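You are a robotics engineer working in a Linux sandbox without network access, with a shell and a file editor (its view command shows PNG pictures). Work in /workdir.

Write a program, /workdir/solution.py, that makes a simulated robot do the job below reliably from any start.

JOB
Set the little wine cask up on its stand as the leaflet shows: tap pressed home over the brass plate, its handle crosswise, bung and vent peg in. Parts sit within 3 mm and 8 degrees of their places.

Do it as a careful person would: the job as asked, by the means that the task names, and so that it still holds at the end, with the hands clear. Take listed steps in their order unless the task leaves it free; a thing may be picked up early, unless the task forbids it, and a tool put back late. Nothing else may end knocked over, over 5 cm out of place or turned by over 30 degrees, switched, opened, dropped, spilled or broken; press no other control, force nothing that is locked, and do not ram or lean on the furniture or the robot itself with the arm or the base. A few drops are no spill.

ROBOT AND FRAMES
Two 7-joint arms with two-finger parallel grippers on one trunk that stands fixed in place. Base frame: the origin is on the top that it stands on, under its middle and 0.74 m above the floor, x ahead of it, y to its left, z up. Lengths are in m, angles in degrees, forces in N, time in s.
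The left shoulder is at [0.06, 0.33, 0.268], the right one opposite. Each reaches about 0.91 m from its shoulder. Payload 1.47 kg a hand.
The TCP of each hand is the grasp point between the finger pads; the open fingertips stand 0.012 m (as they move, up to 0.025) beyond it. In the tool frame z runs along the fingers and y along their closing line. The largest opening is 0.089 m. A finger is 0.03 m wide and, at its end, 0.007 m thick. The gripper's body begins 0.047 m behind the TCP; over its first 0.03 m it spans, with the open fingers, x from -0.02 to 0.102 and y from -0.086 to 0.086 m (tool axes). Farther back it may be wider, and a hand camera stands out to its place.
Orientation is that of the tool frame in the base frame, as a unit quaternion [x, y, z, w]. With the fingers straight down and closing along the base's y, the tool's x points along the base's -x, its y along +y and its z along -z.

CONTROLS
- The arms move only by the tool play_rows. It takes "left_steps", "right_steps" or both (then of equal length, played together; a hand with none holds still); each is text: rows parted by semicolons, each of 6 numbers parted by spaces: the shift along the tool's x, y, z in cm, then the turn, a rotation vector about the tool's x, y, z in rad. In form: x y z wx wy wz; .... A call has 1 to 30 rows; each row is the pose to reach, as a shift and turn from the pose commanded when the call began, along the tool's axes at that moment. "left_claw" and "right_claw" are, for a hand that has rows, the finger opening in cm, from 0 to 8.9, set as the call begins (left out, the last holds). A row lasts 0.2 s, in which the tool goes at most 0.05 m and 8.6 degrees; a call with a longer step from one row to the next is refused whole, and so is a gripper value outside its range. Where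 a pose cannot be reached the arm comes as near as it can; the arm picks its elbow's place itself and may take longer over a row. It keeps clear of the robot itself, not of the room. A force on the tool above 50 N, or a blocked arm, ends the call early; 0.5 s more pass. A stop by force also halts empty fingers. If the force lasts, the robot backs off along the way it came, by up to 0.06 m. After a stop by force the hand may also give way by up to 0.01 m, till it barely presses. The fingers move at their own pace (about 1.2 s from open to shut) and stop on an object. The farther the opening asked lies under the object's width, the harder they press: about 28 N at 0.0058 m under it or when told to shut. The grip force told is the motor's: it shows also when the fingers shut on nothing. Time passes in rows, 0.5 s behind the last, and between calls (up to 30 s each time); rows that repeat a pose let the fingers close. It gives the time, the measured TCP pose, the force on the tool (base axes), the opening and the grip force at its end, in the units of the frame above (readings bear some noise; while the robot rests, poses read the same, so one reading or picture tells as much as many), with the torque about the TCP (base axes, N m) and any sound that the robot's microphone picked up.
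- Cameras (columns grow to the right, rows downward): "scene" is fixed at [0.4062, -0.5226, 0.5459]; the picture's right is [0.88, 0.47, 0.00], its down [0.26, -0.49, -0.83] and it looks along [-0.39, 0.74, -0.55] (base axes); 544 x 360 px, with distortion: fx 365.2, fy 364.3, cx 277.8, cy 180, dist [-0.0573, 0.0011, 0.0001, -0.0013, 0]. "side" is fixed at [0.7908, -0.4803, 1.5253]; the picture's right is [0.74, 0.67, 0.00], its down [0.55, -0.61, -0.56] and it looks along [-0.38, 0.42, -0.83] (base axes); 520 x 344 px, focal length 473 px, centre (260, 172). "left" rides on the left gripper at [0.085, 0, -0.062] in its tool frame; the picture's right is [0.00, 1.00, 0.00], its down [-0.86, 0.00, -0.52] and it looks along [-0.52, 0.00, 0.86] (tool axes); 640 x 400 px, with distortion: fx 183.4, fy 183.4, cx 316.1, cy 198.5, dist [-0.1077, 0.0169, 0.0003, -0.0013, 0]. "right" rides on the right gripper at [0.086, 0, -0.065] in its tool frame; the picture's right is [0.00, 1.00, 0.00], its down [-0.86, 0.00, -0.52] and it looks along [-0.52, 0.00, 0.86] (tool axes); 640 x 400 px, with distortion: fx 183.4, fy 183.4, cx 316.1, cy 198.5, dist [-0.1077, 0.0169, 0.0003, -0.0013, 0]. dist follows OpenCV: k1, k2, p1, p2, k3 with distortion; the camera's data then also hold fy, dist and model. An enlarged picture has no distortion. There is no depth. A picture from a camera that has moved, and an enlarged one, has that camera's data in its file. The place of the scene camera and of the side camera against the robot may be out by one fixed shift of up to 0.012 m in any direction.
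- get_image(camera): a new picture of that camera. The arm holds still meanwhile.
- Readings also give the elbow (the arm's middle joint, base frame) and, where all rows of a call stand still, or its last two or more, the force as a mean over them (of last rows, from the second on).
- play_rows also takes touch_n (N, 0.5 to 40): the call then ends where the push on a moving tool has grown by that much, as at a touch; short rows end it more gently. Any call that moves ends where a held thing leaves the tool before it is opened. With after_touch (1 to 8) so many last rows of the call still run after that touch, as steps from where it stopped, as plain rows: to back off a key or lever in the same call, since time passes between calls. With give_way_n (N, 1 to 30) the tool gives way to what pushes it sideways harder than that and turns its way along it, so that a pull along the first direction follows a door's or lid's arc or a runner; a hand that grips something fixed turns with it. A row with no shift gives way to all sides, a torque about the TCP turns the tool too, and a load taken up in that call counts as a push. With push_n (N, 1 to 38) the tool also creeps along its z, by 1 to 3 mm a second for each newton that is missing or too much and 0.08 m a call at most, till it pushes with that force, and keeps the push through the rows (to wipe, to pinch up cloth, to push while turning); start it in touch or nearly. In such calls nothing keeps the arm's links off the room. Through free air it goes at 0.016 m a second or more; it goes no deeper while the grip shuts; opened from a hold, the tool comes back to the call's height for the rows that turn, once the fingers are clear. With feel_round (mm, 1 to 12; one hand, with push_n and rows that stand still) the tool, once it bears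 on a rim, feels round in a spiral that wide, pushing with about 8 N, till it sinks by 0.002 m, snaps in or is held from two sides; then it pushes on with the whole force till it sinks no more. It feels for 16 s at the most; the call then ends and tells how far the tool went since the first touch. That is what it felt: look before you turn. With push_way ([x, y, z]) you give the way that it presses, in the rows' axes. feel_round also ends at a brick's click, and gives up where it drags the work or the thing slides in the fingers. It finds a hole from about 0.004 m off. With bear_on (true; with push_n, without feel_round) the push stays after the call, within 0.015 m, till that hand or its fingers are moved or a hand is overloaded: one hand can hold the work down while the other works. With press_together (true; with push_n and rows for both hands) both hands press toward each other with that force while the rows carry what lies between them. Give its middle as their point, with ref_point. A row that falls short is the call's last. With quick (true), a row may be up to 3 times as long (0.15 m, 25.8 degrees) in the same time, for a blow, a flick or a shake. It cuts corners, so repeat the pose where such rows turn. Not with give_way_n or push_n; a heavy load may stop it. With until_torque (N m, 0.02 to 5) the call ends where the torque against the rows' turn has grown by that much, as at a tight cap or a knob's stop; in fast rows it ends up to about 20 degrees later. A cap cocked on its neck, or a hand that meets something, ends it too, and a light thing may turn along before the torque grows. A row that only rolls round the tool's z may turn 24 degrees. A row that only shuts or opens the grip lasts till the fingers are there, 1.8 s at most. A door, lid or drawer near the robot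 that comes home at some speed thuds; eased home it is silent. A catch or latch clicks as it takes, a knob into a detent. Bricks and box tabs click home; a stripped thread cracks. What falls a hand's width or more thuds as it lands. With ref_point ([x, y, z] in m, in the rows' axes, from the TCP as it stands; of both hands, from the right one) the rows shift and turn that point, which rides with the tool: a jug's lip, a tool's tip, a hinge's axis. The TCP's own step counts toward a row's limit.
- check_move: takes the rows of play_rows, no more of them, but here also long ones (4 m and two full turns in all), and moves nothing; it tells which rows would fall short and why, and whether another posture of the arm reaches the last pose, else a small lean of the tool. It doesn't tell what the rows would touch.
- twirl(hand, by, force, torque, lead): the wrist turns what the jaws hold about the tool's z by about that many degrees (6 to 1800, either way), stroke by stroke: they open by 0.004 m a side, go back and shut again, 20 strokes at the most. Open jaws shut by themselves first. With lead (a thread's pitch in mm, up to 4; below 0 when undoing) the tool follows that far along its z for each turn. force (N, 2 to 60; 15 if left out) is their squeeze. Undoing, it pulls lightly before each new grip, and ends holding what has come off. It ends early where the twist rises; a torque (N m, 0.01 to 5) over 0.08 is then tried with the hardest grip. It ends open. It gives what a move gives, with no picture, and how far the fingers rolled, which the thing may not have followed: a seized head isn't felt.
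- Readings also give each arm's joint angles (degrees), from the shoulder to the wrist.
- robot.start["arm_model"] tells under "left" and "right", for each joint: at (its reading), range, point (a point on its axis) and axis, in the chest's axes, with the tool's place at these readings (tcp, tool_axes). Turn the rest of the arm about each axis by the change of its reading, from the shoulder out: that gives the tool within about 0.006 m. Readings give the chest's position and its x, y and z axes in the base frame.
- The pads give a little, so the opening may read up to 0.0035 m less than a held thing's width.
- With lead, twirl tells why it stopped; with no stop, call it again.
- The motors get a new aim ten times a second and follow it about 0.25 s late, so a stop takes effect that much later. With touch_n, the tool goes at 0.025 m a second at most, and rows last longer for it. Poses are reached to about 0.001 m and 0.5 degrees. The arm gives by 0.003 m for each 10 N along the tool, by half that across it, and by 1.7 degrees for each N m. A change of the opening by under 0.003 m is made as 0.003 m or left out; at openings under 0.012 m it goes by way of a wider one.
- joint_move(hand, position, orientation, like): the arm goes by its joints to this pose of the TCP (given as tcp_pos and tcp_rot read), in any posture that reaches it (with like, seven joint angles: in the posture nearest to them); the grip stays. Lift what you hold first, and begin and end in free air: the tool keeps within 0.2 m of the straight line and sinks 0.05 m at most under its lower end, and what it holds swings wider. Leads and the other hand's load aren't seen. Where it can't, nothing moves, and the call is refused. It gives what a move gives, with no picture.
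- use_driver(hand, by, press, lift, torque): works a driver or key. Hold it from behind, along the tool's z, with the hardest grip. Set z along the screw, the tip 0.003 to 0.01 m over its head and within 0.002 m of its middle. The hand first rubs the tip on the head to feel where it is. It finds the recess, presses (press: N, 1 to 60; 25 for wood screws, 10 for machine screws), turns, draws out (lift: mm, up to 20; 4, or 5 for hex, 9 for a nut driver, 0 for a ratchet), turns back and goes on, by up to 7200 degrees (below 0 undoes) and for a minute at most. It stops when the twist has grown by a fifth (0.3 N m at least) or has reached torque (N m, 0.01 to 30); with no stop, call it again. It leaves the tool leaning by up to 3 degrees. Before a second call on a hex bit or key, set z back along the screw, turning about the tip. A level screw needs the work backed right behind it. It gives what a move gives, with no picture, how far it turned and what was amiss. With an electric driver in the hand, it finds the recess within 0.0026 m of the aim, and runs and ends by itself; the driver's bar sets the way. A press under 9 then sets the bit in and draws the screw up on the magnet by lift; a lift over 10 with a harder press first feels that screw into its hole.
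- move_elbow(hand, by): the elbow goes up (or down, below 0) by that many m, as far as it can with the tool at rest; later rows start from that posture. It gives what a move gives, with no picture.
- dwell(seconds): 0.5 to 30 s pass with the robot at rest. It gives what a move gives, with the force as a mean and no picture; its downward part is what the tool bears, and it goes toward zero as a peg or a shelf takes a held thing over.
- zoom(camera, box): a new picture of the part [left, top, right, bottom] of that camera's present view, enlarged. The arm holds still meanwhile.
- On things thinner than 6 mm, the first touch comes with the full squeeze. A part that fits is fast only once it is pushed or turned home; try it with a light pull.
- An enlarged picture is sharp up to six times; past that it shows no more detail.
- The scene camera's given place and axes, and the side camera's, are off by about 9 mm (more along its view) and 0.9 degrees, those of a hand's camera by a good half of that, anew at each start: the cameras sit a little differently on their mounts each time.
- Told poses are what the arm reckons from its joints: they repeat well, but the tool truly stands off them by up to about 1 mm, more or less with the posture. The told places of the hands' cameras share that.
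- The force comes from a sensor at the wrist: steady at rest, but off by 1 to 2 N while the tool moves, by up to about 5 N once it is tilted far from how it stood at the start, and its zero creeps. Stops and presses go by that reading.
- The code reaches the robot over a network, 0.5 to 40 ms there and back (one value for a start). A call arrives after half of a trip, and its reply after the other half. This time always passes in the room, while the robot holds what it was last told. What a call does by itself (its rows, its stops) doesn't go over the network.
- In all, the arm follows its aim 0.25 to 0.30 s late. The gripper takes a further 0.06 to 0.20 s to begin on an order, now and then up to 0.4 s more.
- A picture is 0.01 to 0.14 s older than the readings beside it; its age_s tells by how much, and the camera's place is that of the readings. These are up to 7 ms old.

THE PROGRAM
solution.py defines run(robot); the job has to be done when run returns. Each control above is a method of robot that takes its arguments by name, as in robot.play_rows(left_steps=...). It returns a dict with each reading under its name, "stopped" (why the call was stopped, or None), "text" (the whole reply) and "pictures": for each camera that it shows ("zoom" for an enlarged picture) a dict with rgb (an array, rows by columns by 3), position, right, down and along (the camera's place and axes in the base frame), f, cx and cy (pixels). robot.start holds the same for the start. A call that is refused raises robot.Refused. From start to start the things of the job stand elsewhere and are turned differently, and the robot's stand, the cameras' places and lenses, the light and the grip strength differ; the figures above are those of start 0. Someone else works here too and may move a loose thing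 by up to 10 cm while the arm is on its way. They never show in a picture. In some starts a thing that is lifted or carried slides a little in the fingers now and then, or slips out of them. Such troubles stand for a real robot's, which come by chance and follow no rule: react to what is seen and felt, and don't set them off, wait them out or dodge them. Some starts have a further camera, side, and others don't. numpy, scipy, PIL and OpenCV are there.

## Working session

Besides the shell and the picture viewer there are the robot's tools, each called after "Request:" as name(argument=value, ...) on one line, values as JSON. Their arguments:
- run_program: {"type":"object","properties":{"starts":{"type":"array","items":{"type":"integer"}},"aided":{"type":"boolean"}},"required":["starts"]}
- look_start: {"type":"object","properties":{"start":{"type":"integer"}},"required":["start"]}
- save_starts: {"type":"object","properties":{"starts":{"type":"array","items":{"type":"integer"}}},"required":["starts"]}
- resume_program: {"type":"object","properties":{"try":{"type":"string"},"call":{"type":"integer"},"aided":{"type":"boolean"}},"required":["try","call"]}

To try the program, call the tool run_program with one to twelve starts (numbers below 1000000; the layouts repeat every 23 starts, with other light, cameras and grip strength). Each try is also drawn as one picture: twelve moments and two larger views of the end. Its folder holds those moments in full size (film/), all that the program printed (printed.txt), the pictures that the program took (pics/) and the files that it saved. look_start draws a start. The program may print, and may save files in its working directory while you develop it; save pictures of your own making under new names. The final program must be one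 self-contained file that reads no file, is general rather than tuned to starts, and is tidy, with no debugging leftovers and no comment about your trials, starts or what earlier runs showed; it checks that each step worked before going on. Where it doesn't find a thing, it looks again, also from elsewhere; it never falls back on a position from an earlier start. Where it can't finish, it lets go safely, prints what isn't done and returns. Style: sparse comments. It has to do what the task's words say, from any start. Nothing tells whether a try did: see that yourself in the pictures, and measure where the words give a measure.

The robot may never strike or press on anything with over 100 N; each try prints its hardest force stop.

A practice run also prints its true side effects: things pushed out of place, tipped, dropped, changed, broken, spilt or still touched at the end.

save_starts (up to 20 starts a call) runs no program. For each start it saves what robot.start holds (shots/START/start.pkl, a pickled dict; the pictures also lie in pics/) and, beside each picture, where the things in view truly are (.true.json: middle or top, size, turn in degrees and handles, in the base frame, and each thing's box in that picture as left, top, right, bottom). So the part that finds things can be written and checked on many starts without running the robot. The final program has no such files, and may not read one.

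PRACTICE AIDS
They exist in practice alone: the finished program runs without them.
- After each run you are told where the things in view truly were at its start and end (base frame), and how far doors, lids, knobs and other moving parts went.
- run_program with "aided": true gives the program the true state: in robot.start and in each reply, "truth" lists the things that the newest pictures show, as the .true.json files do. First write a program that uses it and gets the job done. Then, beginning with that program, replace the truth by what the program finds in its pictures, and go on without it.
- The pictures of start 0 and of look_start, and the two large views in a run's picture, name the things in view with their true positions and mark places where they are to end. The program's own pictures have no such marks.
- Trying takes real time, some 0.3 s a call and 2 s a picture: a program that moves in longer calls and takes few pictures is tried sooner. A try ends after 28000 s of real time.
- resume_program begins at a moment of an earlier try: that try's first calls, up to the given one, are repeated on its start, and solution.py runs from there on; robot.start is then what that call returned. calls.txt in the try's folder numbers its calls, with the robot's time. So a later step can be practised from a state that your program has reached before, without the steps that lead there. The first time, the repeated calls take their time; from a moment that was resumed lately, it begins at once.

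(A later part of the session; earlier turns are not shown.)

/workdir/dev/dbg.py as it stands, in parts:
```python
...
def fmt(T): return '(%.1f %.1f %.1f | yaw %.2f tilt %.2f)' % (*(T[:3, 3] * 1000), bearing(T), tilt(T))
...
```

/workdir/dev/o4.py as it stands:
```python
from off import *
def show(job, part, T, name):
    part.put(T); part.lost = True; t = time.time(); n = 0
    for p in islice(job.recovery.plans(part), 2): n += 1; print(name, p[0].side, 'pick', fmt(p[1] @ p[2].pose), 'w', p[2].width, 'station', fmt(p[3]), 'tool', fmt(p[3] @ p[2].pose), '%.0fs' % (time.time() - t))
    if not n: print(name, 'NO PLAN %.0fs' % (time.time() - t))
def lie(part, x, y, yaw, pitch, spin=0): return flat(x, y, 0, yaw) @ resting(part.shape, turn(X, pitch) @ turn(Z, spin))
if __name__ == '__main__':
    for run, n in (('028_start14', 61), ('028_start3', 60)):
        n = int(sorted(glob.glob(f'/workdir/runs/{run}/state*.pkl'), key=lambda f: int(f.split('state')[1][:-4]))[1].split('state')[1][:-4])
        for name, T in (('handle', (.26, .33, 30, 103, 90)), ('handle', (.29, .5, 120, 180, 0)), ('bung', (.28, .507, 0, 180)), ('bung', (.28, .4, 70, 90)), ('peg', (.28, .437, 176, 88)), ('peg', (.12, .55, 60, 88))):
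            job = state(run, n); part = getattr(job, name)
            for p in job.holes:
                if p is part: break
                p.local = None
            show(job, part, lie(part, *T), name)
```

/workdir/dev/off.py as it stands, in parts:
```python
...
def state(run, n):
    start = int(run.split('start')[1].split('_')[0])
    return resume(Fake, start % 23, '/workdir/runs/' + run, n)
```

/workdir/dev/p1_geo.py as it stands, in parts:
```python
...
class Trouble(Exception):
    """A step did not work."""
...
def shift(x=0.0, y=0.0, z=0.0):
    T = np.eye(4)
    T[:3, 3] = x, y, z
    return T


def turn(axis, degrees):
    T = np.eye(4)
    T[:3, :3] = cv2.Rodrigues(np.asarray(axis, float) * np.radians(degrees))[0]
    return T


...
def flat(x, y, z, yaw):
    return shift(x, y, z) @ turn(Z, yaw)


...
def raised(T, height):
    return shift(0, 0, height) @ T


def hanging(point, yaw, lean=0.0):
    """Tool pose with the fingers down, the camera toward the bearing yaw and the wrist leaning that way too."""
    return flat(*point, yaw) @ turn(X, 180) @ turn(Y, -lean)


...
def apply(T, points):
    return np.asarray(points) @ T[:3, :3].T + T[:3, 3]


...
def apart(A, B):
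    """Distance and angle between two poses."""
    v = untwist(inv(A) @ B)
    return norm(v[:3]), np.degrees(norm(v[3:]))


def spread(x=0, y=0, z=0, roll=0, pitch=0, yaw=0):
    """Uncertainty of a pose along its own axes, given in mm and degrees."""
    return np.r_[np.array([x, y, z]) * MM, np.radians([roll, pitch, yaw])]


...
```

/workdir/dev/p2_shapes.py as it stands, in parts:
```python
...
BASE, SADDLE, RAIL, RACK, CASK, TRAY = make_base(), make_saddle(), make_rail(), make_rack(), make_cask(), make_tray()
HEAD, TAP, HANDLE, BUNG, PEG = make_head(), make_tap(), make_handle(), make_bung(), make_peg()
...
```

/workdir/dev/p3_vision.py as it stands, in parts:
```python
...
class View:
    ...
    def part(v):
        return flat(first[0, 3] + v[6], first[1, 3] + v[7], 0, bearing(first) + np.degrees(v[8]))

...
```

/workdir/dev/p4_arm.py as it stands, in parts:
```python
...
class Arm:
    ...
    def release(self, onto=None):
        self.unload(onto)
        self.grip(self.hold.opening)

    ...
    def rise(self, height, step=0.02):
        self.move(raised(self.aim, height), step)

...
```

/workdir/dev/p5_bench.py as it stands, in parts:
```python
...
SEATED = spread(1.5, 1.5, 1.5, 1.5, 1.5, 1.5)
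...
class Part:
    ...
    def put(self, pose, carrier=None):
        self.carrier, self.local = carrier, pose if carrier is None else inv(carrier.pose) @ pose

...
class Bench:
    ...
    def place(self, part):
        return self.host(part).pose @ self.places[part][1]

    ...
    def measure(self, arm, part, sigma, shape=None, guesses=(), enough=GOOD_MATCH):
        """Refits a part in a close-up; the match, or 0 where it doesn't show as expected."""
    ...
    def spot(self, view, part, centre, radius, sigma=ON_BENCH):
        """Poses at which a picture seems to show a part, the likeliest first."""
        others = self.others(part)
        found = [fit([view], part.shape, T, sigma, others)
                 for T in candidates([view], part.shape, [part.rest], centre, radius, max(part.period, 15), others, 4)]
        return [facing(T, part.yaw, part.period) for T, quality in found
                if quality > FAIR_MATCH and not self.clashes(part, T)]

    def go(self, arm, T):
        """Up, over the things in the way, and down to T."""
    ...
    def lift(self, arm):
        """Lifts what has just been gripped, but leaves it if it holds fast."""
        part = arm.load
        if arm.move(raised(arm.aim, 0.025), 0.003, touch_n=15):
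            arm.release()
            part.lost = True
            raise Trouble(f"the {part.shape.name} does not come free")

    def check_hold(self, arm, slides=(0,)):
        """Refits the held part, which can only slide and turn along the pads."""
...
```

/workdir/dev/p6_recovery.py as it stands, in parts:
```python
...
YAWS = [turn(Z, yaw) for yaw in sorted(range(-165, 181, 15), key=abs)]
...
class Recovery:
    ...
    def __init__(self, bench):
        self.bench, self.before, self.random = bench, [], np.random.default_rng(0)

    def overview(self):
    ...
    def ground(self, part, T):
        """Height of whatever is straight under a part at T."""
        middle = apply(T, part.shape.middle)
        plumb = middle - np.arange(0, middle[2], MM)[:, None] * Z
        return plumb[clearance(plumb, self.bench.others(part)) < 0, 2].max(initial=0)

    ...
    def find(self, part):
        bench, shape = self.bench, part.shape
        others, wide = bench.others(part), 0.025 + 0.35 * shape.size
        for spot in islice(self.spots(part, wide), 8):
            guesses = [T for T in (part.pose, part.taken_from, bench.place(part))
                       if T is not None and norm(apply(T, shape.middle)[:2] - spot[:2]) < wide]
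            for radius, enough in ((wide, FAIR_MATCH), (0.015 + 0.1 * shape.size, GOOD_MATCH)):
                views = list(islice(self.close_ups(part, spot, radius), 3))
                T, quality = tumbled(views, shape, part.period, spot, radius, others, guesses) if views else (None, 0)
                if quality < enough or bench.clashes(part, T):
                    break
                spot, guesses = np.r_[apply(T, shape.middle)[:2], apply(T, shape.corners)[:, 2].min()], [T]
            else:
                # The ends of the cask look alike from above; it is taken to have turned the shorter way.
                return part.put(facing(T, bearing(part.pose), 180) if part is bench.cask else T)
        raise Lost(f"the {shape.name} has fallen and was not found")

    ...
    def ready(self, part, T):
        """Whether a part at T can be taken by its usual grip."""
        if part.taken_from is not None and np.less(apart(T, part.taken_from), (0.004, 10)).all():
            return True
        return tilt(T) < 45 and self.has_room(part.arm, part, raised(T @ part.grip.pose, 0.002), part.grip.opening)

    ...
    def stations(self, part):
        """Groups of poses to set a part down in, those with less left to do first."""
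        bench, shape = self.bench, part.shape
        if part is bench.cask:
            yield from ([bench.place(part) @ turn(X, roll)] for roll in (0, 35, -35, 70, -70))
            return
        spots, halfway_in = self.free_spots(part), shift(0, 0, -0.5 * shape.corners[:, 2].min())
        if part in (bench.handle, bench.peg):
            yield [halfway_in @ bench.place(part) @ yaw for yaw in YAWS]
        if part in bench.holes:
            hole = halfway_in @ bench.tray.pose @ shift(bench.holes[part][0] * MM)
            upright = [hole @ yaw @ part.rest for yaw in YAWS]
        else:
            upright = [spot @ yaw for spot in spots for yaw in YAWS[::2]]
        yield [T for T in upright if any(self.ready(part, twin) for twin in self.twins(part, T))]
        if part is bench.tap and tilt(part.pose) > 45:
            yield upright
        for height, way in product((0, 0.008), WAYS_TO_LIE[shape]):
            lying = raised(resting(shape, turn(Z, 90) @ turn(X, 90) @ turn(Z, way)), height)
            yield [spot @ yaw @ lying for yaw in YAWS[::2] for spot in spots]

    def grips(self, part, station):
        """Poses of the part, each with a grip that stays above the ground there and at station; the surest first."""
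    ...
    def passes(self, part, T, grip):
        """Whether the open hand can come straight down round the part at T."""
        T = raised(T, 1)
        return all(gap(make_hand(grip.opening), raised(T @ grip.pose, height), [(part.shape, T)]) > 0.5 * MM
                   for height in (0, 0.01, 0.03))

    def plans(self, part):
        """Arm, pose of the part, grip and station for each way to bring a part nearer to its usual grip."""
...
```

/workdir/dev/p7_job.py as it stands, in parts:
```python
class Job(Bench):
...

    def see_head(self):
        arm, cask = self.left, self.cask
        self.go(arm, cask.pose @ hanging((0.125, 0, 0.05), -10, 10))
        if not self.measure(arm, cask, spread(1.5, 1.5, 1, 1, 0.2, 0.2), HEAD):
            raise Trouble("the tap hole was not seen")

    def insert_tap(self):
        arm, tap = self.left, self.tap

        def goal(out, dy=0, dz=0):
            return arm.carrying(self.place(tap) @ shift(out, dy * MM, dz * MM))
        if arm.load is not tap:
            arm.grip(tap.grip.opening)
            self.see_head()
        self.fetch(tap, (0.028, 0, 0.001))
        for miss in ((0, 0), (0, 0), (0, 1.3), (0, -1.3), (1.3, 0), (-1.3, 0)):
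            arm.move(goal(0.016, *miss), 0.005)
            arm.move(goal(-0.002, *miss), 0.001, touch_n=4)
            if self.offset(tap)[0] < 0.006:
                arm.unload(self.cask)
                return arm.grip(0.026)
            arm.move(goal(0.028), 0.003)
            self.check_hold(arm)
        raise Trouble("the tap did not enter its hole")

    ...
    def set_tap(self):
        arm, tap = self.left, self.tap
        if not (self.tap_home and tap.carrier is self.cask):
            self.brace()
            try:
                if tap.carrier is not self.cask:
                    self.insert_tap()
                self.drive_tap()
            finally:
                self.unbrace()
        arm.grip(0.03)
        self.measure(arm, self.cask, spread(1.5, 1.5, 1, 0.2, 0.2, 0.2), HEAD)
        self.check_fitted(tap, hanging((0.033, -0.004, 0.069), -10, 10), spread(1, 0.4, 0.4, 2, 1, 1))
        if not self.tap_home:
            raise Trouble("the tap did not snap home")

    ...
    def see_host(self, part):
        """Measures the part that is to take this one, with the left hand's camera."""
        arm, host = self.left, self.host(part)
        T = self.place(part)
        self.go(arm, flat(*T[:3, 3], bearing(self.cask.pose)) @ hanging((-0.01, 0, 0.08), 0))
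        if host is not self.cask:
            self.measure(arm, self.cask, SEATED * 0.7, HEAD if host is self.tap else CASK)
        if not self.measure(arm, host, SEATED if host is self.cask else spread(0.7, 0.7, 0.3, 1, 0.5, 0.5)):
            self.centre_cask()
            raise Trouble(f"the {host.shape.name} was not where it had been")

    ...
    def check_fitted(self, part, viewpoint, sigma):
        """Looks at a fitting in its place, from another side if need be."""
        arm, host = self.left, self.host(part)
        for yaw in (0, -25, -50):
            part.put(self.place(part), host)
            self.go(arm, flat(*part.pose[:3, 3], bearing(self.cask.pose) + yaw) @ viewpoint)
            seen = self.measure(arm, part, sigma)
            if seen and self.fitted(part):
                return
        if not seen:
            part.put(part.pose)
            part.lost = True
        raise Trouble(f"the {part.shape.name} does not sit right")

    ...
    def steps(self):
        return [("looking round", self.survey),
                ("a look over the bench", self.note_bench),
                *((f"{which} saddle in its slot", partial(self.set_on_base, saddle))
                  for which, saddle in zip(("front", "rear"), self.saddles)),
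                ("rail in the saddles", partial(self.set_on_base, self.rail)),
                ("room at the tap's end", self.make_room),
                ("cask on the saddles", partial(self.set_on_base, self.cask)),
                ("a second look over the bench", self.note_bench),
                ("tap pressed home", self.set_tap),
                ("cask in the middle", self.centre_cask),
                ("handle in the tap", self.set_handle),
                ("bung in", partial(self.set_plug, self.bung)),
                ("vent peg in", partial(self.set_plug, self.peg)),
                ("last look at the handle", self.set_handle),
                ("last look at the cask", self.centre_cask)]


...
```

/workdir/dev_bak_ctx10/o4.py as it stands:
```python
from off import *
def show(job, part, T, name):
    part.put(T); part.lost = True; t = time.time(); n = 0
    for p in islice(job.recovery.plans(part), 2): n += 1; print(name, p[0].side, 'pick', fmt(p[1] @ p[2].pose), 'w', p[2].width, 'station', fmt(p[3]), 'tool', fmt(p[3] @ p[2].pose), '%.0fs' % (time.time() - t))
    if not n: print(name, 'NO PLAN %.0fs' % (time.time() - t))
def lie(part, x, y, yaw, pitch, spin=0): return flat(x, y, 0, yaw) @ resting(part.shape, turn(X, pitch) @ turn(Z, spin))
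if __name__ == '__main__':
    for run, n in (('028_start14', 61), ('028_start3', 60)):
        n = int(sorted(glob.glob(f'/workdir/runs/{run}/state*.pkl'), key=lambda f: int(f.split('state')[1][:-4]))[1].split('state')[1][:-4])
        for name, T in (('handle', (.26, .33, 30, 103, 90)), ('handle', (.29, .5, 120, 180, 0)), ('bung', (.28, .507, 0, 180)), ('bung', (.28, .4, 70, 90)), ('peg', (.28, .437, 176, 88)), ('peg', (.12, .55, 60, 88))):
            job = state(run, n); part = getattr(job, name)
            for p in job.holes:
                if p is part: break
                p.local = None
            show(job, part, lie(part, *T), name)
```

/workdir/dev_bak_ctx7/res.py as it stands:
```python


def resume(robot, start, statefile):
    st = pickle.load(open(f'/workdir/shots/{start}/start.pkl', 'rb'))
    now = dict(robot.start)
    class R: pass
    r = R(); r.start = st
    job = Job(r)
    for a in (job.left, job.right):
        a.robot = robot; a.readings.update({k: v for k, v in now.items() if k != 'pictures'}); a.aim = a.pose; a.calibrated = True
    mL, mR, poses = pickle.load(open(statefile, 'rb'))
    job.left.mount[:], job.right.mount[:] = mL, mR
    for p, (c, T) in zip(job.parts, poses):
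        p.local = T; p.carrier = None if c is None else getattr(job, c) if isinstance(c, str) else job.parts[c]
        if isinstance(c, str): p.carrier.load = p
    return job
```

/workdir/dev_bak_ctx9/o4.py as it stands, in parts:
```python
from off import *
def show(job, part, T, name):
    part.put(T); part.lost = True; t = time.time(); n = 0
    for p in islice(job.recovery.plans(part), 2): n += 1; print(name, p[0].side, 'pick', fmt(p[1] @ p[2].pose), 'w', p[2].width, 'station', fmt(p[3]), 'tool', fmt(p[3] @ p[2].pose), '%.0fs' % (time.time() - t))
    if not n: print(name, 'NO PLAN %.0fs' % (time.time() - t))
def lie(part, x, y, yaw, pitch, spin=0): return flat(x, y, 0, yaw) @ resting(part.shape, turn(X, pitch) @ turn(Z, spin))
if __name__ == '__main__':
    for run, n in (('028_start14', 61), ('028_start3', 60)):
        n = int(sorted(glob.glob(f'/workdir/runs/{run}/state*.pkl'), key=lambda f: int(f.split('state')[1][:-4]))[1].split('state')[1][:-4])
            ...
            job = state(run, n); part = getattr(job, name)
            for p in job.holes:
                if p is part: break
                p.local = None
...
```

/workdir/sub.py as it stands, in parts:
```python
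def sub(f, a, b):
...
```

```bash
cd /workdir; cat dev/p4_arm.py; cat dev/dbg.py; cat build.sh rv.sh sl.sh
```

```text
POSTURES = {"right": (40, 0, 40, 130, 0, 58, 40), "left": (45, -25, -60, 155, 160, -38, -80)}
POSTURE_WEIGHTS = np.array([0.3, 0.3, 0.5, 0.1, 1, 0.1, 0]) * 0.02


class Arm:
    """One arm with its gripper and hand camera."""

    def __init__(self, robot, side, readings):
        self.robot, self.side, self.readings = robot, side, readings
        model, chest = readings["arm_model"][side], np.array(readings["chest position"])
        self.zero, self.limits = np.array(model["at"]), np.array(model["range"]).T
        self.joints = list(zip(chest + model["point"], unit(np.array(model["axis"]))))
        self.home = frame(chest + model["tcp"], model["tool_axes"])
        self.mount, self.calibrated = np.eye(4), False
        self.lens = View(readings["pictures"][side], self.mount)
        self.rig = inv(self.pose) @ self.lens.told
        self.column = self.joints[0][0][:2]
        self.aim, self.heard, self.free = self.pose, "", np.zeros(3)
        self.load = self.hold = self.source = None

    def read(self, name):
        return np.array(self.readings[f"{self.side}_{name}"], float)

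    @property
    def pose(self):
        return frame(self.read("tcp_pos"), Rotation.from_quat(self.read("tcp_rot")).as_matrix().T)

    @property
    def opening(self):
        return float(self.read("opening"))

    @property
    def force(self):
        return self.read("ft_force") - self.free

    def tare(self):
        self.free = self.read("ft_force")

    def call(self, control, **args):
        try:
            reply = getattr(self.robot, control)(**args)
        except self.robot.Refused as refusal:
            raise Blocked(f"the {self.side} arm refused: {refusal}") from None
        self.readings.update(reply)
        self.heard += str(reply.get("heard") or "")
        if self.load and self.opening < self.hold.width - 0.005:
            part, self.aim = self.unload(), self.pose
            part.lost = True
            self.grip(self.hold.opening)
            raise Trouble(f"the {part.shape.name} left the fingers")
        return reply

    def unload(self, onto=None):
        part, self.load = self.load, None
        part.put(part.pose, onto)
        return part

    def release(self, onto=None):
        self.unload(onto)
        self.grip(self.hold.opening)

    def carrying(self, T):
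        """The tool's pose that brings the held part to T."""
        return T @ inv(self.load.local)

    def chain(self, angles):
        """How the link behind each joint has moved from the model's posture."""
        T = np.eye(4)
        for (point, axis), angle in zip(self.joints, angles - self.zero):
            T = T @ shift(*point) @ turn(axis, angle) @ shift(*-point)
            yield T

    def forward(self, angles):
        return list(self.chain(angles))[-1] @ self.home

    def posture(self, T):
        """Joint angles for a tool pose, close to this arm's working posture."""
        usual = np.array(POSTURES[self.side], float)

        def misfit(q, margin):
            v = untwist(inv(T) @ self.forward(q))
            room = np.minimum(q - self.limits[0], self.limits[1] - q)
            return np.r_[3000 * v[:3], 1000 * v[3:], POSTURE_WEIGHTS * (q - usual), 0.2 * np.maximum(0, margin - room)]
        q = usual.copy()
        q[6] += bearing(inv(self.forward(usual)) @ T)
        for margin in (np.r_[[6] * 6, -720], 6):
            q = least_squares(misfit, q, args=(margin,), x_scale=30, max_nfev=60).x
            q[6] = wrap(q[6])
        return q

    def reaches(self, T, things):
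        """Whether the tool can be at T with forearm and wrist clear of the bench and the things."""
        q = self.posture(T)
        links, ((elbow, _), (wrist, along), _, (flange, _)) = list(self.chain(q)), self.joints[3:]
        forearm = apply(links[3], [wrist, wrist + (elbow - wrist) @ along * along])
        limb = np.linspace(forearm[0], [forearm[1], apply(links[6], flange)], 8)
        distance, angle = apart(T, self.forward(q))
        return (distance < MM and angle < 0.3 and min(np.minimum(q - self.limits[0], self.limits[1] - q)) > 3
                and limb[..., 2].min() > 0.07 and clearance(limb, things).min() > 0.085)

    def halfway(self, T):
        """The middle of the way to T, which keeps clear of the arm's own column."""
        half = (self.pose[:3, 3] + T[:3, 3]) / 2
        out = half[:2] - self.column
        if apart(self.pose, T)[0] > 0.12 and norm(out) < 0.21:
            half[:2] = self.column + 0.21 * unit(np.array([abs(out[0]), out[1]]))
        return half

    def travel(self, T, splits=2):
        """Through free air by the joints, in legs that stay near the direct way."""
        angles, goal = self.read("joint angles"), self.posture(T)
        midway = self.forward((angles + goal) / 2)
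        off = midway[:3, 3] - self.halfway(T)
        if splits and (norm(off) > 0.04 or off[2] < -0.01) and abs(goal[4] - angles[4]) < 90:
            attempt(self.travel, shift(*-off) @ midway, splits - 1, failure=Blocked)
            return self.travel(T, splits - 1)
        try:
            stopped = self.call("joint_move", hand=self.side, position=T[:3, 3].tolist(), like=goal.tolist(),
                                orientation=Rotation.from_matrix(T[:3, :3]).as_quat().tolist())["stopped"]
        except Blocked:
            distance, angle = apart(self.pose, T)
            if distance > 0.06 or angle > 30 or self.move(T) or apart(self.pose, T)[0] > 0.003:
                raise
            return
        self.aim = self.pose if stopped else T
        if stopped:
            raise Trouble(f"the {self.side} hand was stopped on its way")

    def rows(self, poses):
        rows = [untwist(inv(self.aim) @ T) * (100, 100, 100, 1, 1, 1) for T in poses]
        return {f"{self.side}_steps": ";".join(" ".join(f"{v:.5f}" for v in row) for row in rows)}

    def play(self, poses, opening=None, **options):
        """Runs through tool poses, one a row; tells why the call was stopped, if it was."""
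        options.update(self.rows(poses))
        if opening is not None:
            options[f"{self.side}_claw"] = 100 * opening
        stopped = self.call("play_rows", **options)["stopped"] or ""
        distance, angle = apart(poses[-1], self.pose)
        astray = (distance > 1.3 * MM or angle > 0.8) and norm(self.force) < 3
        self.aim = self.pose if stopped or astray or "push_n" in options else poses[-1]
        if "limit" in stopped or "blocked" in stopped:
            raise Trouble(f"the {self.side} hand was stopped on its way")
        return stopped

    def move(self, T, step=0.02, **options):
        """In a straight line, about step a row; tells whether a touch ended the move."""
        for _ in range(2):
            v = untwist(inv(self.aim) @ T)
            n = int(np.clip(np.ceil(max(norm(v[:3]) / step, np.degrees(norm(v[3:])) / 6)), 1, 30))
            stopped = self.play([self.aim @ twist(v * k / n) for k in range(1, n + 1)], **options)
            if "left the tool" not in stopped:
                break
        return bool(stopped)

    def nudge(self, by):
        """A short step, then a rest for a steady force reading."""
        self.play([shift(*by) @ self.aim] * 3)

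    def lean(self, down, anchor):
        """A nudge downward that sheds sideways force and keeps the tool over anchor."""
        aside = self.force / 5 * MM + (anchor - self.pose)[:3, 3] / 2
        self.nudge(np.r_[np.clip(aside[:2], -MM, MM), -down])

    def rise(self, height, step=0.02):
        self.move(raised(self.aim, height), step)

    def grip(self, opening):
        if abs(opening - self.opening) > 0.002 or opening == 0:
            self.play([self.aim] * 2, opening)

    def look(self):
        picture = self.call("get_image", camera=self.side)["pictures"][self.side]
        return View(picture, self.mount, self.pose, self.opening)

    def close_up(self, points, margin=0.006):
        """An enlarged picture of these points."""
        C = apply(inv(self.pose @ self.rig @ self.mount), points)
        size, uv = self.lens.size, np.clip(self.lens.pixels(C[C[:, 2] > 0.02]), 0, self.lens.size)
        if not len(uv):
            return self.look()
        scale = self.lens.focal[0] / max(np.median(C[:, 2]), 0.05)
        half = (uv.max(0) - uv.min(0)) / 2 + margin * scale
        half = size * np.clip(max(*half / size, 0.1 * MM * scale), 1 / 12, 0.5)
        middle = np.clip((uv.max(0) + uv.min(0)) / 2, half, size - half)
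        box = np.clip(np.r_[middle - half, middle + half], 0, np.r_[size, size]).tolist()
        picture = self.call("zoom", camera=self.side, box=box)["pictures"]["zoom"]
        return View(picture, self.mount, self.pose, self.opening)


# ---------------- development hooks (not part of the final program) ----------------
import pickle, base64, time as _time
np.set_printoptions(precision=2, suppress=True, linewidth=200)
_n = [0]; _last = [None]
def fmt(T): return '(%.1f %.1f %.1f | yaw %.2f tilt %.2f)' % (*(T[:3, 3] * 1000), bearing(T), tilt(T))
def tw(T):
    v = untwist(T); return '[%.2f %.2f %.2f | %.2f %.2f %.2f]' % (*(v[:3] * 1000), *np.degrees(v[3:]))
def log(*a):
    with open('log.txt', 'a') as f: print(*a, file=f)
_call = Arm.call
def _logged(self, control, **args):
    try:
        r = _call(self, control, **args)
    except Exception as e:
        if 'left the fingers' in str(e): _n[0] += 1
        log('   EXC #%d' % _n[0], self.side, control, fmt(self.pose), str(e)[:300], '|', str(self.readings.get('stopped'))[:100], self.heard); raise
    _n[0] += 1
    if control in ('zoom', 'get_image'): return r
    o = {k: v for k, v in args.items() if not k.endswith('steps') and k not in ('hand', 'like', 'orientation', 'position')}
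    log('   #%d t=%.1f' % (_n[0], r['time']), self.side[0], control[:5], o, fmt(self.pose), 'F', self.read('ft_force'), 'M', self.read('wrist_torque'),
        'op %.1f/%.0fN' % (self.opening * 1000, self.read('grip_force')), r.get('stopped') or '',
        self.read('joint angles').round(0) if control == 'joint_move' else '')
    if r.get('heard'): log('      HEARD', r['heard'])
    for k in ('short', 'felt', 'slid'):
        if k in r['text']:
            i = r['text'].index(k); log('      text:', r['text'][max(0, i - 100):i + 160].replace('\n', ' / ')); break
    return r
Arm.call = _logged
_view = View.__init__
def _keep(self, picture, *a, **k):
    _view(self, picture, *a, **k); self.picture = picture; self.n = _n[0]; _last[0] = self
View.__init__ = _keep
_fit = fit
_k = [0]; _tried = []
def fit(views, shape, T, sigma, others=()):
    found, m = _fit(views, shape, T, sigma, others)
    _k[0] += 1; _tried.append((found, m))
    with open('fits.pkl', 'ab') as f:
        pickle.dump((_k[0], [(v.n, v.mount.copy(), v.tool, v.opening) for v in views], shape.name, T, sigma, [(s.name, P) for s, P in others], found, m), f)
    return found, m
def overlay(v, shape, T, others, m, tag=''):
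    im = np.ascontiguousarray(np.asarray(v.picture['rgb'])[:, :, ::-1]).copy()
    uv, n = v.trace(shape, T, others)[:2]
    if len(uv):
        o, st = v.nearest_edges(uv, n, 2)
        for u, a, b in zip(uv, o, st):
            cv2.circle(im, tuple(int(round(c * 16)) for c in u), 16, (0, 255, 0) if abs(a) < 1.2 and b > .3 else (255, 0, 255), -1, cv2.LINE_AA, 4)
    cv2.putText(im, '#%d %s %.2f' % (v.n, shape.name, m), (5, 392), 0, .6, (0, 255, 255), 2)
    cv2.imwrite('v%03d%s.jpg' % (v.n, tag), im, [1, 88])
_measure = Job.measure
def measure(self, arm, part, sigma, shape=None, *a, **k):
    before = part.pose; _tried.clear(); k0 = _k[0] + 1
    q = _measure(self, arm, part, sigma, shape, *a, **k)
    T, m = (part.pose, q) if q else max(_tried, key=lambda f: f[1])
    log('  %s v%03d' % ('see' if q else 'MISS', _n[0]), ('held ' if arm.load is part else '') + (shape or part.shape).name, fmt(T), 'm %.2f' % m, 'moved', tw(inv(before) @ T), 'fit%d' % k0)
    overlay(_last[0], shape or part.shape, T, self.others(part), m)
    return q
Job.measure = measure
_spot = Job.spot
def spot(self, view, part, *a, **k):
    _tried.clear(); r = _spot(self, view, part, *a, **k)
    log('  spot v%03d' % view.n, part.shape.name, *['%s %.2f' % (fmt(T), m) for T, m in _tried], '->', len(r))
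    return r
Job.spot = spot

_go = Job.go
def go(self, arm, T):
    if self.base.known:
        g = gap(make_hand(round(arm.opening, 3)), T, self.others(arm.load))
        if g < 0.002: log('  GAP %.1f' % (g * 1000), arm.side, fmt(T))
    return _go(self, arm, T)
Job.go = go
_tumbled = tumbled
def tumbled(views, shape, period, spot, radius, others, guesses):
    t0 = _time.process_time()
    T, m = _tumbled(views, shape, period, spot, radius, others, guesses)
    log('  tumbled', shape.name, 'views', [v.n for v in views], 'spot', spot * 1000, 'r %.0f' % (radius * 1000), '->', fmt(T), 'x-axis', T[:3, 0], 'm %.2f' % m, '%.1fs' % (_time.process_time() - t0))
    for v in views: overlay(v, shape, T, others, m)
    return T, m
_plans = Recovery.plans
def plans(self, part):
    t0 = _time.process_time()
    for arm, T, grip, station in _plans(self, part):
        log('  plan', arm.side, 'part', fmt(T), 'tool', fmt(T @ grip.pose), 'w %.0f' % (grip.width * 1000), 'station', fmt(station), 'tool', fmt(station @ grip.pose), '%.1fs' % (_time.process_time() - t0))
        yield arm, T, grip, station
    log('  no more plans %.1fs' % (_time.process_time() - t0))
Recovery.plans = plans

def _wrap(cls, name):
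    f = getattr(cls, name)
    def g(self, *a, **k):
        label = ' '.join(x.shape.name for x in a if isinstance(x, Part))
        log('>>', name, label, '#%d' % _n[0])
        try:
            return f(self, *a, **k)
        except Trouble as e:
            log('!!', name, e); raise
        finally:
            if name in _STEPS:
                log('== after', name, label, '#%d' % _n[0], *['%s %s' % (p.shape.name, tw(inv(self.place(p)) @ p.pose)) for p in self.places if p.carrier is self.places[p][0] and p.known and (not label or p in a)])
                _save(self)
    setattr(cls, name, g)
def _save(job):
    ix = lambda c: None if c is None else c.side if isinstance(c, Arm) else job.parts.index(c)
    pickle.dump(dict(mounts=(job.left.mount, job.right.mount), parts=[(ix(p.carrier), p.local, p.taken_from, p.lost) for p in job.parts],
                     fixtures=[T for _, T in job.fixtures], tap_home=job.tap_home,
                     before=[(v.picture, v.tool, v.opening) for v in job.recovery.before] if _n[0] and not _same(job) else _where[0]), open('state%d.pkl' % _n[0], 'wb'))
_seen, _where = [None], [None]
def _same(job):
    if job.recovery.before is _seen[0]: return True
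    _seen[0], _where[0] = job.recovery.before, 'state%d.pkl' % _n[0]
    return False
_STEPS = ('survey', 'note_bench', 'set_on_base', 'make_room', 'set_tap', 'centre_cask', 'set_handle', 'set_plug')
for _name in _STEPS + ('take', 'lower', 'brace', 'insert_tap', 'drive_tap', 'feed', 'calibrate', 'search', 'put_back'):
    _wrap(Job, _name)
for _name in ('find', 'drag', 'pick_up', 'set_down', 'set_up', 'overview'):
    _wrap(Recovery, _name)
_cm = camera_mount
def camera_mount(*a):
    r = _cm(*a); log('  mount', tw(r[0]), fmt(r[1]), 'misfit %.2f' % (r[2] * 1000)); return r
#!/bin/bash
# usage: build.sh final | dev [extra files]
cd /workdir/dev
if [ "$1" = final ]; then cat p[1-9]_*.py > ../solution.py
elif [ "$1" = dev ]; then shift; cat p[1-9]_*.py dbg.py "$@" > ../solution.py
fi
python3 -m py_compile ../solution.py && wc -l ../solution.py
#!/bin/bash
# recovery log digest
for d in "$@"; do echo "--- $d"; grep -E "DROPPED|RESULT|tumbled|plan|drag|^!! (find|pick|set_down|take|put)|MISS|GAP|EXC|>> (overview)" runs/$d/log.txt | ./sl.sh | sed -E 's/ views \[([0-9]+)[^]]*\]/ v\1/; s/x-axis \[[^]]*\] //; s/ m 0\.([0-9]+)/ m\1/; s/([0-9])\.[0-9]*([] )])/\1\2/g; s/ \| / /g; s/the (left|right) arm refused: it found no way there.*/REFUSED/; s/ (yaw|tilt) / /g' | cut -c1-150 | uniq; done
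#!/bin/bash
# short log
sed -E "s/(right|left)_claw/claw/; s/'push_way': \[[^]]*\]//; s/stopped in row ([0-9]+) \([a-z]+ hand\): the force on the tool changed.*/TOUCH \1/; s/([0-9]\.[0-9]{2})[0-9]{6,}/\1/g; s/play_ \{\}/play/; s/ +/ /g" "$@" | cut -c1-230
```

```bash
cd /workdir; ./rv.sh 038_start162 | head -50; cat dev/res.py
```

```text
--- 038_start162
>> overview #48
 EXC #70 right joint_move (190 142 134 25 168) the saddle left the fingers None 
 tumbled saddle v75 spot [190 141 19] r 57 -> (198 136 26 -158 90) m95 12.8s
 tumbled saddle v87 spot [186 168 19] r 24 -> (198 136 25 -158 90) m94 12.4s
 plan right part (198 136 25 -158 90) tool (204 193 44 111 179) w 39 station (241 280 6 90 90) tool (292 253 25 0 180) 20.1s
 tumbled saddle v132 spot [275 279 0 ] r 57 -> (242 279 5 90 89) m92 14.7s
 tumbled saddle v144 spot [276 279 -1] r 24 -> (242 279 4 90 89) m90 14.9s
 plan right part (242 279 4 90 89) tool (293 306 25 -179 179) w 39 station (241 280 6 90 90) tool (292 306 26 180 180) 18.6s
 tumbled saddle v186 spot [274 279 0 ] r 57 -> (240 278 4 89 90) m93 15.7s
 tumbled saddle v198 spot [274 278 -1] r 24 -> (240 278 4 89 89) m92 15.7s
 plan right part (240 278 4 89 89) tool (291 252 25 179 179) w 39 station (241 280 6 90 90) tool (292 253 26 180 180) 27.7s
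 tumbled saddle v240 spot [275 279 0 ] r 57 -> (241 279 4 90 89) m92 23.9s
 tumbled saddle v252 spot [274 279 -1] r 24 -> (241 279 4 90 89) m92 22.2s
 plan right part (241 279 4 90 89) tool (295 306 25 -179 179) w 39 station (241 280 6 90 90) tool (295 306 26 180 180) 29.4s
 tumbled saddle v294 spot [274 280 0 ] r 57 -> (240 279 5 89 90) m92 20.9s
 tumbled saddle v306 spot [274 279 -1] r 24 -> (240 279 4 89 90) m91 19.8s
 plan right part (240 279 4 89 90) tool (294 253 26 -0 179) w 39 station (241 280 6 90 90) tool (295 253 26 0 180) 25.1s
 tumbled saddle v347 spot [275 280 0 ] r 57 -> (241 280 5 90 89) m92 20.6s
 tumbled saddle v359 spot [275 280 -1] r 24 -> (241 280 4 -89 90) m91 19.2s
 plan right part (241 280 4 90 90) tool (295 307 25 0 179) w 39 station (241 280 6 90 90) tool (295 306 26 0 180) 24.7s
 tumbled saddle v401 spot [275 280 0 ] r 57 -> (241 280 5 89 90) m93 21.0s
 tumbled saddle v413 spot [275 280 -1] r 24 -> (241 280 4 89 89) m90 20.3s
 plan right part (241 280 4 89 89) tool (292 306 25 -0 179) w 39 station (241 280 6 90 90) tool (292 306 26 0 180) 23.9s
 tumbled saddle v455 spot [275 279 0 ] r 57 -> (241 279 4 -90 89) m91 18.3s
 tumbled saddle v467 spot [275 279 -1] r 24 -> (241 279 4 89 89) m92 19.0s
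 plan right part (241 279 4 89 89) tool (295 253 25 -0 179) w 39 station (241 280 6 90 90) tool (295 253 26 0 180) 23.8s
 tumbled saddle v509 spot [275 280 0 ] r 57 -> (241 279 4 90 90) m92 19.4s
 tumbled saddle v521 spot [275 279 -2] r 24 -> (241 279 4 90 89) m91 17.4s
 plan right part (241 279 4 90 89) tool (289 306 25 0 179) w 39 station (241 280 6 90 90) tool (289 306 26 0 180) 22.6s
 tumbled saddle v563 spot [275 279 0 ] r 57 -> (241 279 4 -89 89) m93 20.5s
 tumbled saddle v575 spot [275 279 -1 ] r 24 -> (241 279 5 90 89) m91 20.6s
 plan right part (241 279 5 90 89) tool (292 306 25 180 179) w 39 station (241 280 6 90 90) tool (292 306 26 180 180) 25.0s
 tumbled saddle v617 spot [275 280 0 ] r 57 -> (240 279 4 89 90) m93 20.2s
 tumbled saddle v629 spot [274 279 -1] r 24 -> (240 279 4 89 89) m91 19.3s
 plan right part (240 279 4 89 89) tool (294 253 26 -0 179) w 39 station (241 280 6 90 90) tool (295 253 26 0 180) 24.3s
 tumbled saddle v671 spot [275 279 0 ] r 57 -> (241 279 5 -89 90) m92 18.4s
 tumbled saddle v683 spot [275 280 -1] r 24 -> (241 280 5 90 90) m92 18.3s
 plan right part (241 280 5 90 90) tool (293 306 25 -179 179) w 39 station (241 280 6 90 90) tool (292 306 26 180 180) 22.2s


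def resume(robot, start, folder, n):
    st = pickle.load(open(f'/workdir/shots/{start}/start.pkl', 'rb'))
    now = dict(robot.start)
    class R: pass
    r = R(); r.start = st
    job = Job(r)
    for a in (job.left, job.right):
        a.robot = robot; a.readings.update({k: v for k, v in now.items() if k != 'pictures'}); a.aim = a.pose; a.calibrated = True
    S = pickle.load(open(f'{folder}/state{n}.pkl', 'rb'))
    job.left.mount[:], job.right.mount[:] = S['mounts']
    for p, (c, T, taken, lost) in zip(job.parts, S['parts']):
        p.local, p.taken_from, p.lost = T, taken, lost
        p.carrier = None if c is None else getattr(job, c) if isinstance(c, str) else job.parts[c]
        if isinstance(c, str): p.carrier.load, p.carrier.hold, p.carrier.source = p, p.grip, taken @ p.grip.pose
    job.fixtures += [(CHOCK, T) for T in S['fixtures'][1:]]
    job.tap_home = S['tap_home']
    before = S['before']
    if isinstance(before, str): before = pickle.load(open(f'{folder}/{before}', 'rb'))['before']
    job.recovery.before = [View(p, getattr(job, side).mount, tool, opening) for (p, tool, opening), (side, _) in zip(before, LOOKOUTS)]
    _n[0] = n
    return job
```

```bash
cd /workdir/dev; cat > o23.py <<'E'
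from o16 import *
job=state('038_start162',70); R=job.recovery; part=job.saddles[0]
print([ (p.shape.name, fmt(p.pose)) for p in job.parts if p.known])
for z,t in ((.006,90),(.004,89),(.0045,90)):
    T=flat(.241,.28,0,90)@shift(0,0,z)@turn(X,t); part.put(T); part.lost=True; print(fmt(T), R.ground(part,T))
    S=next(filter(None,R.stations(part))); print(len(S), Counter((tuple((s[:2,3]*1000).round())) for s in S), fmt(S[0]))
    G=R.grips(part,S[0]); ok=[(T,g) for T,g in G[:300] if R.passes(part,T,g) and R.passes(part,S[0],g)]
    print(len(G),len(ok))
    t0=time.time()
    for arm,T,g,s in islice(R.plans(part),3):
        print('  ',arm.side,fmt(T@g.pose),g.width,fmt(s),fmt(s@g.pose),time.time()-t0)
E
python3 o23.py; grep -n "^#\|plan\|EXC\|>> " ../runs/038_start162/log.txt | sed -n 20,50p | cut -c1-200; sed -n '/#144/,/#186/p' ../runs/038_start162/log.txt | ../sl.sh | cut -c1-170 | head -60
```

```text
[('base', '(199.2 126.9 0.0 | yaw 115 tilt 0)'), ('rack', '(125.2 -120.4 -0.2 | yaw -90 tilt 0)'), ('tray', '(175.0 443.9 0.5 | yaw 90 tilt 0)'), ('saddle', '(90.2 -120.4 -0.3 | yaw -90 tilt 0)'), ('rail', '(241.9 -105.9 -0.1 | yaw 80 tilt 0)'), ('cask', '(10.5 149.8 57.5 | yaw 90 tilt 0)'), ('tap', '(175.6 363.9 31.1 | yaw 90 tilt 2)'), ('handle', '(175.2 418.9 18.5 | yaw 90 tilt 0)'), ('bung', '(174.8 473.9 18.4 | yaw 90 tilt 0)'), ('vent peg', '(174.5 523.9 18.4 | yaw 90 tilt 0)')]
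(241.0 280.0 6.0 | yaw 90 tilt 90) 0.0
34 Counter({(np.float64(275.0), np.float64(280.0)): 12, (np.float64(275.0), np.float64(360.0)): 12, (np.float64(235.0), np.float64(-240.0)): 10}) (275.2 280.0 0.0 | yaw 0 tilt 0)
24 24
   right (289.3 253.6 29.3 | yaw 180 tilt 135) 0.039200000000000006 (275.2 360.0 0.0 | yaw 165 tilt 0) (294.6 330.7 48.3 | yaw -105 tilt 135) 22.602296352386475
   right (289.3 253.6 29.3 | yaw 180 tilt 135) 0.039200000000000006 (275.2 280.0 0.0 | yaw 0 tilt 0) (301.6 256.7 48.3 | yaw -90 tilt 135) 24.046776294708252
   left (289.3 306.4 29.3 | yaw 180 tilt 135) 0.039200000000000006 (275.2 280.0 0.0 | yaw 0 tilt 0) (301.6 303.3 48.3 | yaw 90 tilt 135) 27.124765396118164
(241.0 280.0 4.0 | yaw 90 tilt 89) 0.0
34 Counter({(np.float64(275.0), np.float64(280.0)): 12, (np.float64(275.0), np.float64(360.0)): 12, (np.float64(235.0), np.float64(-240.0)): 10}) (275.2 280.0 0.0 | yaw 0 tilt 0)
0 0
   right (291.6 253.6 25.8 | yaw 0 tilt 179) 0.039200000000000006 (241.2 280.0 6.0 | yaw 90 tilt 90) (292.2 253.6 26.9 | yaw 0 tilt 180) 23.98173189163208
   right (291.6 253.6 25.8 | yaw 180 tilt 179) 0.039200000000000006 (241.2 360.0 6.0 | yaw 90 tilt 90) (292.2 333.6 26.9 | yaw 180 tilt 180) 24.21304988861084
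   right (292.7 306.4 26.8 | yaw 180 tilt 174) 0.039200000000000006 (242.3 271.2 6.0 | yaw 105 tilt 90) (285.8 310.2 27.9 | yaw -165 tilt 175) 25.45367455482483
(241.0 280.0 4.5 | yaw 90 tilt 90) 0.0
34 Counter({(np.float64(275.0), np.float64(280.0)): 12, (np.float64(275.0), np.float64(360.0)): 12, (np.float64(235.0), np.float64(-240.0)): 10}) (275.2 280.0 0.0 | yaw 0 tilt 0)
0 0
   right (289.0 253.6 25.4 | yaw 0 tilt 180) 0.039200000000000006 (241.2 280.0 6.0 | yaw 90 tilt 90) (289.2 253.6 26.9 | yaw 0 tilt 180) 24.833317756652832
   right (292.0 306.4 25.4 | yaw 180 tilt 180) 0.039200000000000006 (201.2 -240.0 6.0 | yaw 90 tilt 90) (252.2 -213.6 26.9 | yaw 180 tilt 180) 25.811134338378906
   right (293.1 306.4 26.4 | yaw 0 tilt 175) 0.039200000000000006 (242.3 271.2 6.0 | yaw 105 tilt 90) (285.8 310.2 27.9 | yaw 15 tilt 175) 27.05916953086853
158:  plan right part (242.3 279.2 4.9 | yaw 90.21 tilt 89.88) tool (293.2 306.0 25.7 | yaw -179.79 tilt 179.53) w 39 station (241.2 280.0 6.0 | yaw 90.00 tilt 90.00) tool (292.2 306.4 26.9 | yaw 180.
174:>> set_down  #167
189:>> find saddle #181
211:>> pick_up saddle #206
212:  plan right part (240.4 278.6 4.6 | yaw 89.89 tilt 89.97) tool (291.4 252.2 25.7 | yaw 179.89 tilt 179.59) w 39 station (241.2 280.0 6.0 | yaw 90.00 tilt 90.00) tool (292.2 253.6 26.9 | yaw 180.0
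228:>> set_down  #221
243:>> find saddle #235
265:>> pick_up saddle #260
266:  plan right part (241.1 279.3 4.7 | yaw 90.19 tilt 89.99) tool (295.0 306.0 25.5 | yaw -179.81 tilt 179.58) w 39 station (241.2 280.0 6.0 | yaw 90.00 tilt 90.00) tool (295.2 306.4 26.9 | yaw 180.
282:>> set_down  #275
297:>> find saddle #289
319:>> pick_up saddle #314
320:  plan right part (240.6 279.5 4.9 | yaw 89.99 tilt 90.08) tool (294.6 253.2 26.0 | yaw -0.01 tilt 179.57) w 39 station (241.2 280.0 6.0 | yaw 90.00 tilt 90.00) tool (295.2 253.6 26.9 | yaw 0.00 t
336:>> set_down  #329
350:>> find saddle #342
372:>> pick_up saddle #367
373:  plan right part (241.7 280.2 4.7 | yaw 90.41 tilt 90.01) tool (295.5 307.1 25.5 | yaw 0.41 tilt 179.53) w 39 station (241.2 280.0 6.0 | yaw 90.00 tilt 90.00) tool (295.2 306.4 26.9 | yaw 0.00 ti
389:>> set_down  #382
405:>> set_up saddle #396
406:>> find saddle #396
428:>> pick_up saddle #421
429:  plan right part (241.7 280.4 4.8 | yaw 89.78 tilt 89.96) tool (292.8 306.8 25.6 | yaw -0.22 tilt 179.50) w 39 station (241.2 280.0 6.0 | yaw 90.00 tilt 90.00) tool (292.2 306.4 26.9 | yaw 0.00 t
445:>> set_down  #436
460:>> find saddle #450
482:>> pick_up saddle #475
483:  plan right part (241.4 279.7 4.8 | yaw 89.68 tilt 89.90) tool (295.2 253.1 25.9 | yaw -0.32 tilt 179.65) w 39 station (241.2 280.0 6.0 | yaw 90.00 tilt 90.00) tool (295.2 253.6 26.9 | yaw 0.00 t
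499:>> set_down  #490
514:>> find saddle #504
536:>> pick_up saddle #529
537:  plan right part (241.6 279.4 4.9 | yaw 90.54 tilt 89.89) tool (289.4 306.4 25.8 | yaw 0.54 tilt 179.54) w 39 station (241.2 280.0 6.0 | yaw 90.00 tilt 90.00) tool (289.2 306.4 26.9 | yaw 0.00 ti
553:>> set_down  #544
```

```bash
cd /workdir; cat sub.py; python3 - <<'E'
import sys; sys.path.insert(0,'/workdir')
from sub import *
sub(6,'''        self.bench, self.before, self.random = bench, [], np.random.default_rng(0)
''','''        self.bench, self.before, self.visited, self.random = bench, [], [], np.random.default_rng(0)
''')
sub(6,'''                spot, guesses = np.r_[apply(T, shape.middle)[:2], apply(T, shape.corners)[:, 2].min()], [T]
            else:
''','''                spot, guesses = np.r_[apply(T, shape.middle)[:2], apply(T, shape.corners)[:, 2].min()], [T]
            else:
                T = raised(T, max(0, -spot[2]))
''')
sub(6,'''            yield [spot @ yaw @ lying for yaw in YAWS[::2] for spot in spots]
''','''            yield [T for T in (spot @ yaw @ lying for yaw in YAWS[::2] for spot in spots)
                   if not any(alike(T, earlier, 0.02) for earlier in self.visited)]
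''')
sub(6,'''        if part.taken_from is not None and np.less(apart(T, part.taken_from), (0.004, 10)).all():
''','''        if part.taken_from is not None and alike(T, part.taken_from, 0.004):
''')
sub(6,'''        arm.release()
        arm.rise(0.05, 0.008)

    def set_up''','''        arm.release()
        arm.rise(0.05, 0.008)
        self.visited.append(station)

    def set_up''')
sub(7,'''    def see_head(self):
        arm, cask = self.left, self.cask
        self.go(arm, cask.pose @ hanging((0.125, 0, 0.05), -10, 10))
        if not self.measure(arm, cask, spread(1.5, 1.5, 1, 1, 0.2, 0.2), HEAD):
            raise Trouble("the tap hole was not seen")
''','''    def see_cask_near(self, part):
        """Measures the cask with the left hand's camera, by what shows of it round a fitting's place."""
        if part in (self.tap, self.handle):
            return self.measure(self.left, self.cask, spread(1.5, 1.5, 1, 1, 0.2, 0.2), HEAD)
        return self.measure(self.left, self.cask, SEATED * 0.7)
''')
sub(7,'''            self.see_head()
''','''            self.go(arm, self.cask.pose @ hanging((0.125, 0, 0.05), -10, 10))
            if not self.see_cask_near(tap):
                raise Trouble("the tap hole was not seen")
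''')
sub(7,'''        self.measure(arm, self.cask, spread(1.5, 1.5, 1, 0.2, 0.2, 0.2), HEAD)
        self.check_fitted(tap''','''        self.check_fitted(tap''')
sub(7,'''            self.measure(arm, self.cask, SEATED * 0.7, HEAD if host is self.tap else CASK)
''','''            self.see_cask_near(part)
''')
sub(7,'''            seen = self.measure(arm, part, sigma)
''','''            self.see_cask_near(part)
            seen = self.measure(arm, part, sigma)
''')
sub(7,'''                ("last look at the handle", self.set_handle),
                ("last look at the cask", self.centre_cask)]''','''                ("last look at the cask", self.centre_cask),
                ("last look at the handle", self.set_handle)]''')
E
cat dev/p1_geo.py | sed -n 1,140p
```

```text
def sub(f, a, b):
    f='/workdir/dev/'+{'1':'p1_geo.py','2':'p2_shapes.py','3':'p3_vision.py','4':'p4_arm.py','5':'p5_bench.py','6':'p6_recovery.py','7':'p7_job.py'}.get(str(f),str(f))
    s=open(f).read(); assert s.count(a)==1, (f,s.count(a),a); open(f,'w').write(s.replace(a,b))
def between(f, a, b, new):
    f='/workdir/dev/'+{'1':'p1_geo.py','2':'p2_shapes.py','3':'p3_vision.py','4':'p4_arm.py','5':'p5_bench.py','6':'p6_recovery.py','7':'p7_job.py'}.get(str(f),str(f))
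    s=open(f).read(); i=s.index(a); j=s.index(b,i) if b else len(s); open(f,'w').write(s[:i]+new+s[j:])
"""Sets the table cask up on its stand, in the leaflet's order.

Parts are found by fitting their edges to the hand cameras' pictures. The right hand builds the stand, lays the cask
on it and steadies it; the left hand fits tap, handle, bung and vent peg. Poses are 4x4 matrices in the base frame.
"""
from functools import cache, cached_property, partial
from itertools import cycle, islice, product
from typing import NamedTuple

import cv2
import numpy as np
from numpy.lib.stride_tricks import sliding_window_view
from scipy.optimize import least_squares
from scipy.spatial import ConvexHull
from scipy.spatial.transform import Rotation

MM = 1e-3
X, Y, Z = np.eye(3)
inv, norm = np.linalg.inv, np.linalg.norm


class Trouble(Exception):
    """A step did not work."""


class Blocked(Trouble):
    """The robot refused a move."""


class Lost(Trouble):
    """A fallen part could not be brought back."""


def attempt(action, *args, failure=Trouble):
    try:
        action(*args)
    except failure:
        return False
    return True


def shift(x=0.0, y=0.0, z=0.0):
    T = np.eye(4)
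    T[:3, 3] = x, y, z
    return T


def turn(axis, degrees):
    T = np.eye(4)
    T[:3, :3] = cv2.Rodrigues(np.asarray(axis, float) * np.radians(degrees))[0]
    return T


def frame(origin, axes):
    T = shift(*origin)
    T[:3, :3] = Rotation.from_matrix(np.array(axes).T).as_matrix()
    return T


def twist(v):
    return shift(*v[:3]) @ turn(v[3:], 180 / np.pi)


def untwist(T):
    return np.r_[T[:3, 3], Rotation.from_matrix(T[:3, :3]).as_rotvec()]


def flat(x, y, z, yaw):
    return shift(x, y, z) @ turn(Z, yaw)


def levelled(T):
    return flat(*T[:2, 3], 0, bearing(T))


def raised(T, height):
    return shift(0, 0, height) @ T


def hanging(point, yaw, lean=0.0):
    """Tool pose with the fingers down, the camera toward the bearing yaw and the wrist leaning that way too."""
    return flat(*point, yaw) @ turn(X, 180) @ turn(Y, -lean)


def straightened(T, share):
    """A tool pose with that share of its lean taken out."""
    pivot = shift(*T[:3, 3])
    return pivot @ turn(unit(np.cross(Z, T[:3, 2])), share * (180 - tilt(T))) @ inv(pivot) @ T


def bearing(T):
    return np.degrees(np.arctan2(T[1, 0], T[0, 0]))


def tilt(T):
    return np.degrees(np.arccos(np.clip(T[2, 2], -1, 1)))


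def wrap(degrees, period=360):
    return (degrees + period / 2) % period - period / 2


def facing(T, yaw, period):
    """Of the poses that look alike every period degrees about their z, the one whose bearing is nearest to yaw."""
    return T @ turn(Z, period * np.round(wrap(yaw - bearing(T)) / period))


def apply(T, points):
    return np.asarray(points) @ T[:3, :3].T + T[:3, 3]


def unit(v):
    return v / np.maximum(norm(v, axis=-1, keepdims=True), 1e-12)


def apart(A, B):
    """Distance and angle between two poses."""
    v = untwist(inv(A) @ B)
    return norm(v[:3]), np.degrees(norm(v[3:]))


def spread(x=0, y=0, z=0, roll=0, pitch=0, yaw=0):
    """Uncertainty of a pose along its own axes, given in mm and degrees."""
    return np.r_[np.array([x, y, z]) * MM, np.radians([roll, pitch, yaw])]


def across(axis):
    u = unit(np.cross(axis, Y if abs(axis[1]) < 0.9 else X))
    return u, np.cross(axis, u)


class Shape:
    """Edges, round surfaces and convex solids of a part; built in mm, kept in m."""

    def __init__(self, name, step, contrast=5.0):
        self.name, self.step, self.contrast = name, step, contrast
        self.points, self.ways = np.zeros((0, 3)), np.zeros((0, 3))
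        self.corners, self.hulls, self.solids, self.cones = np.zeros((0, 3)), [], [], []

    def _add(self, points, ways):
```

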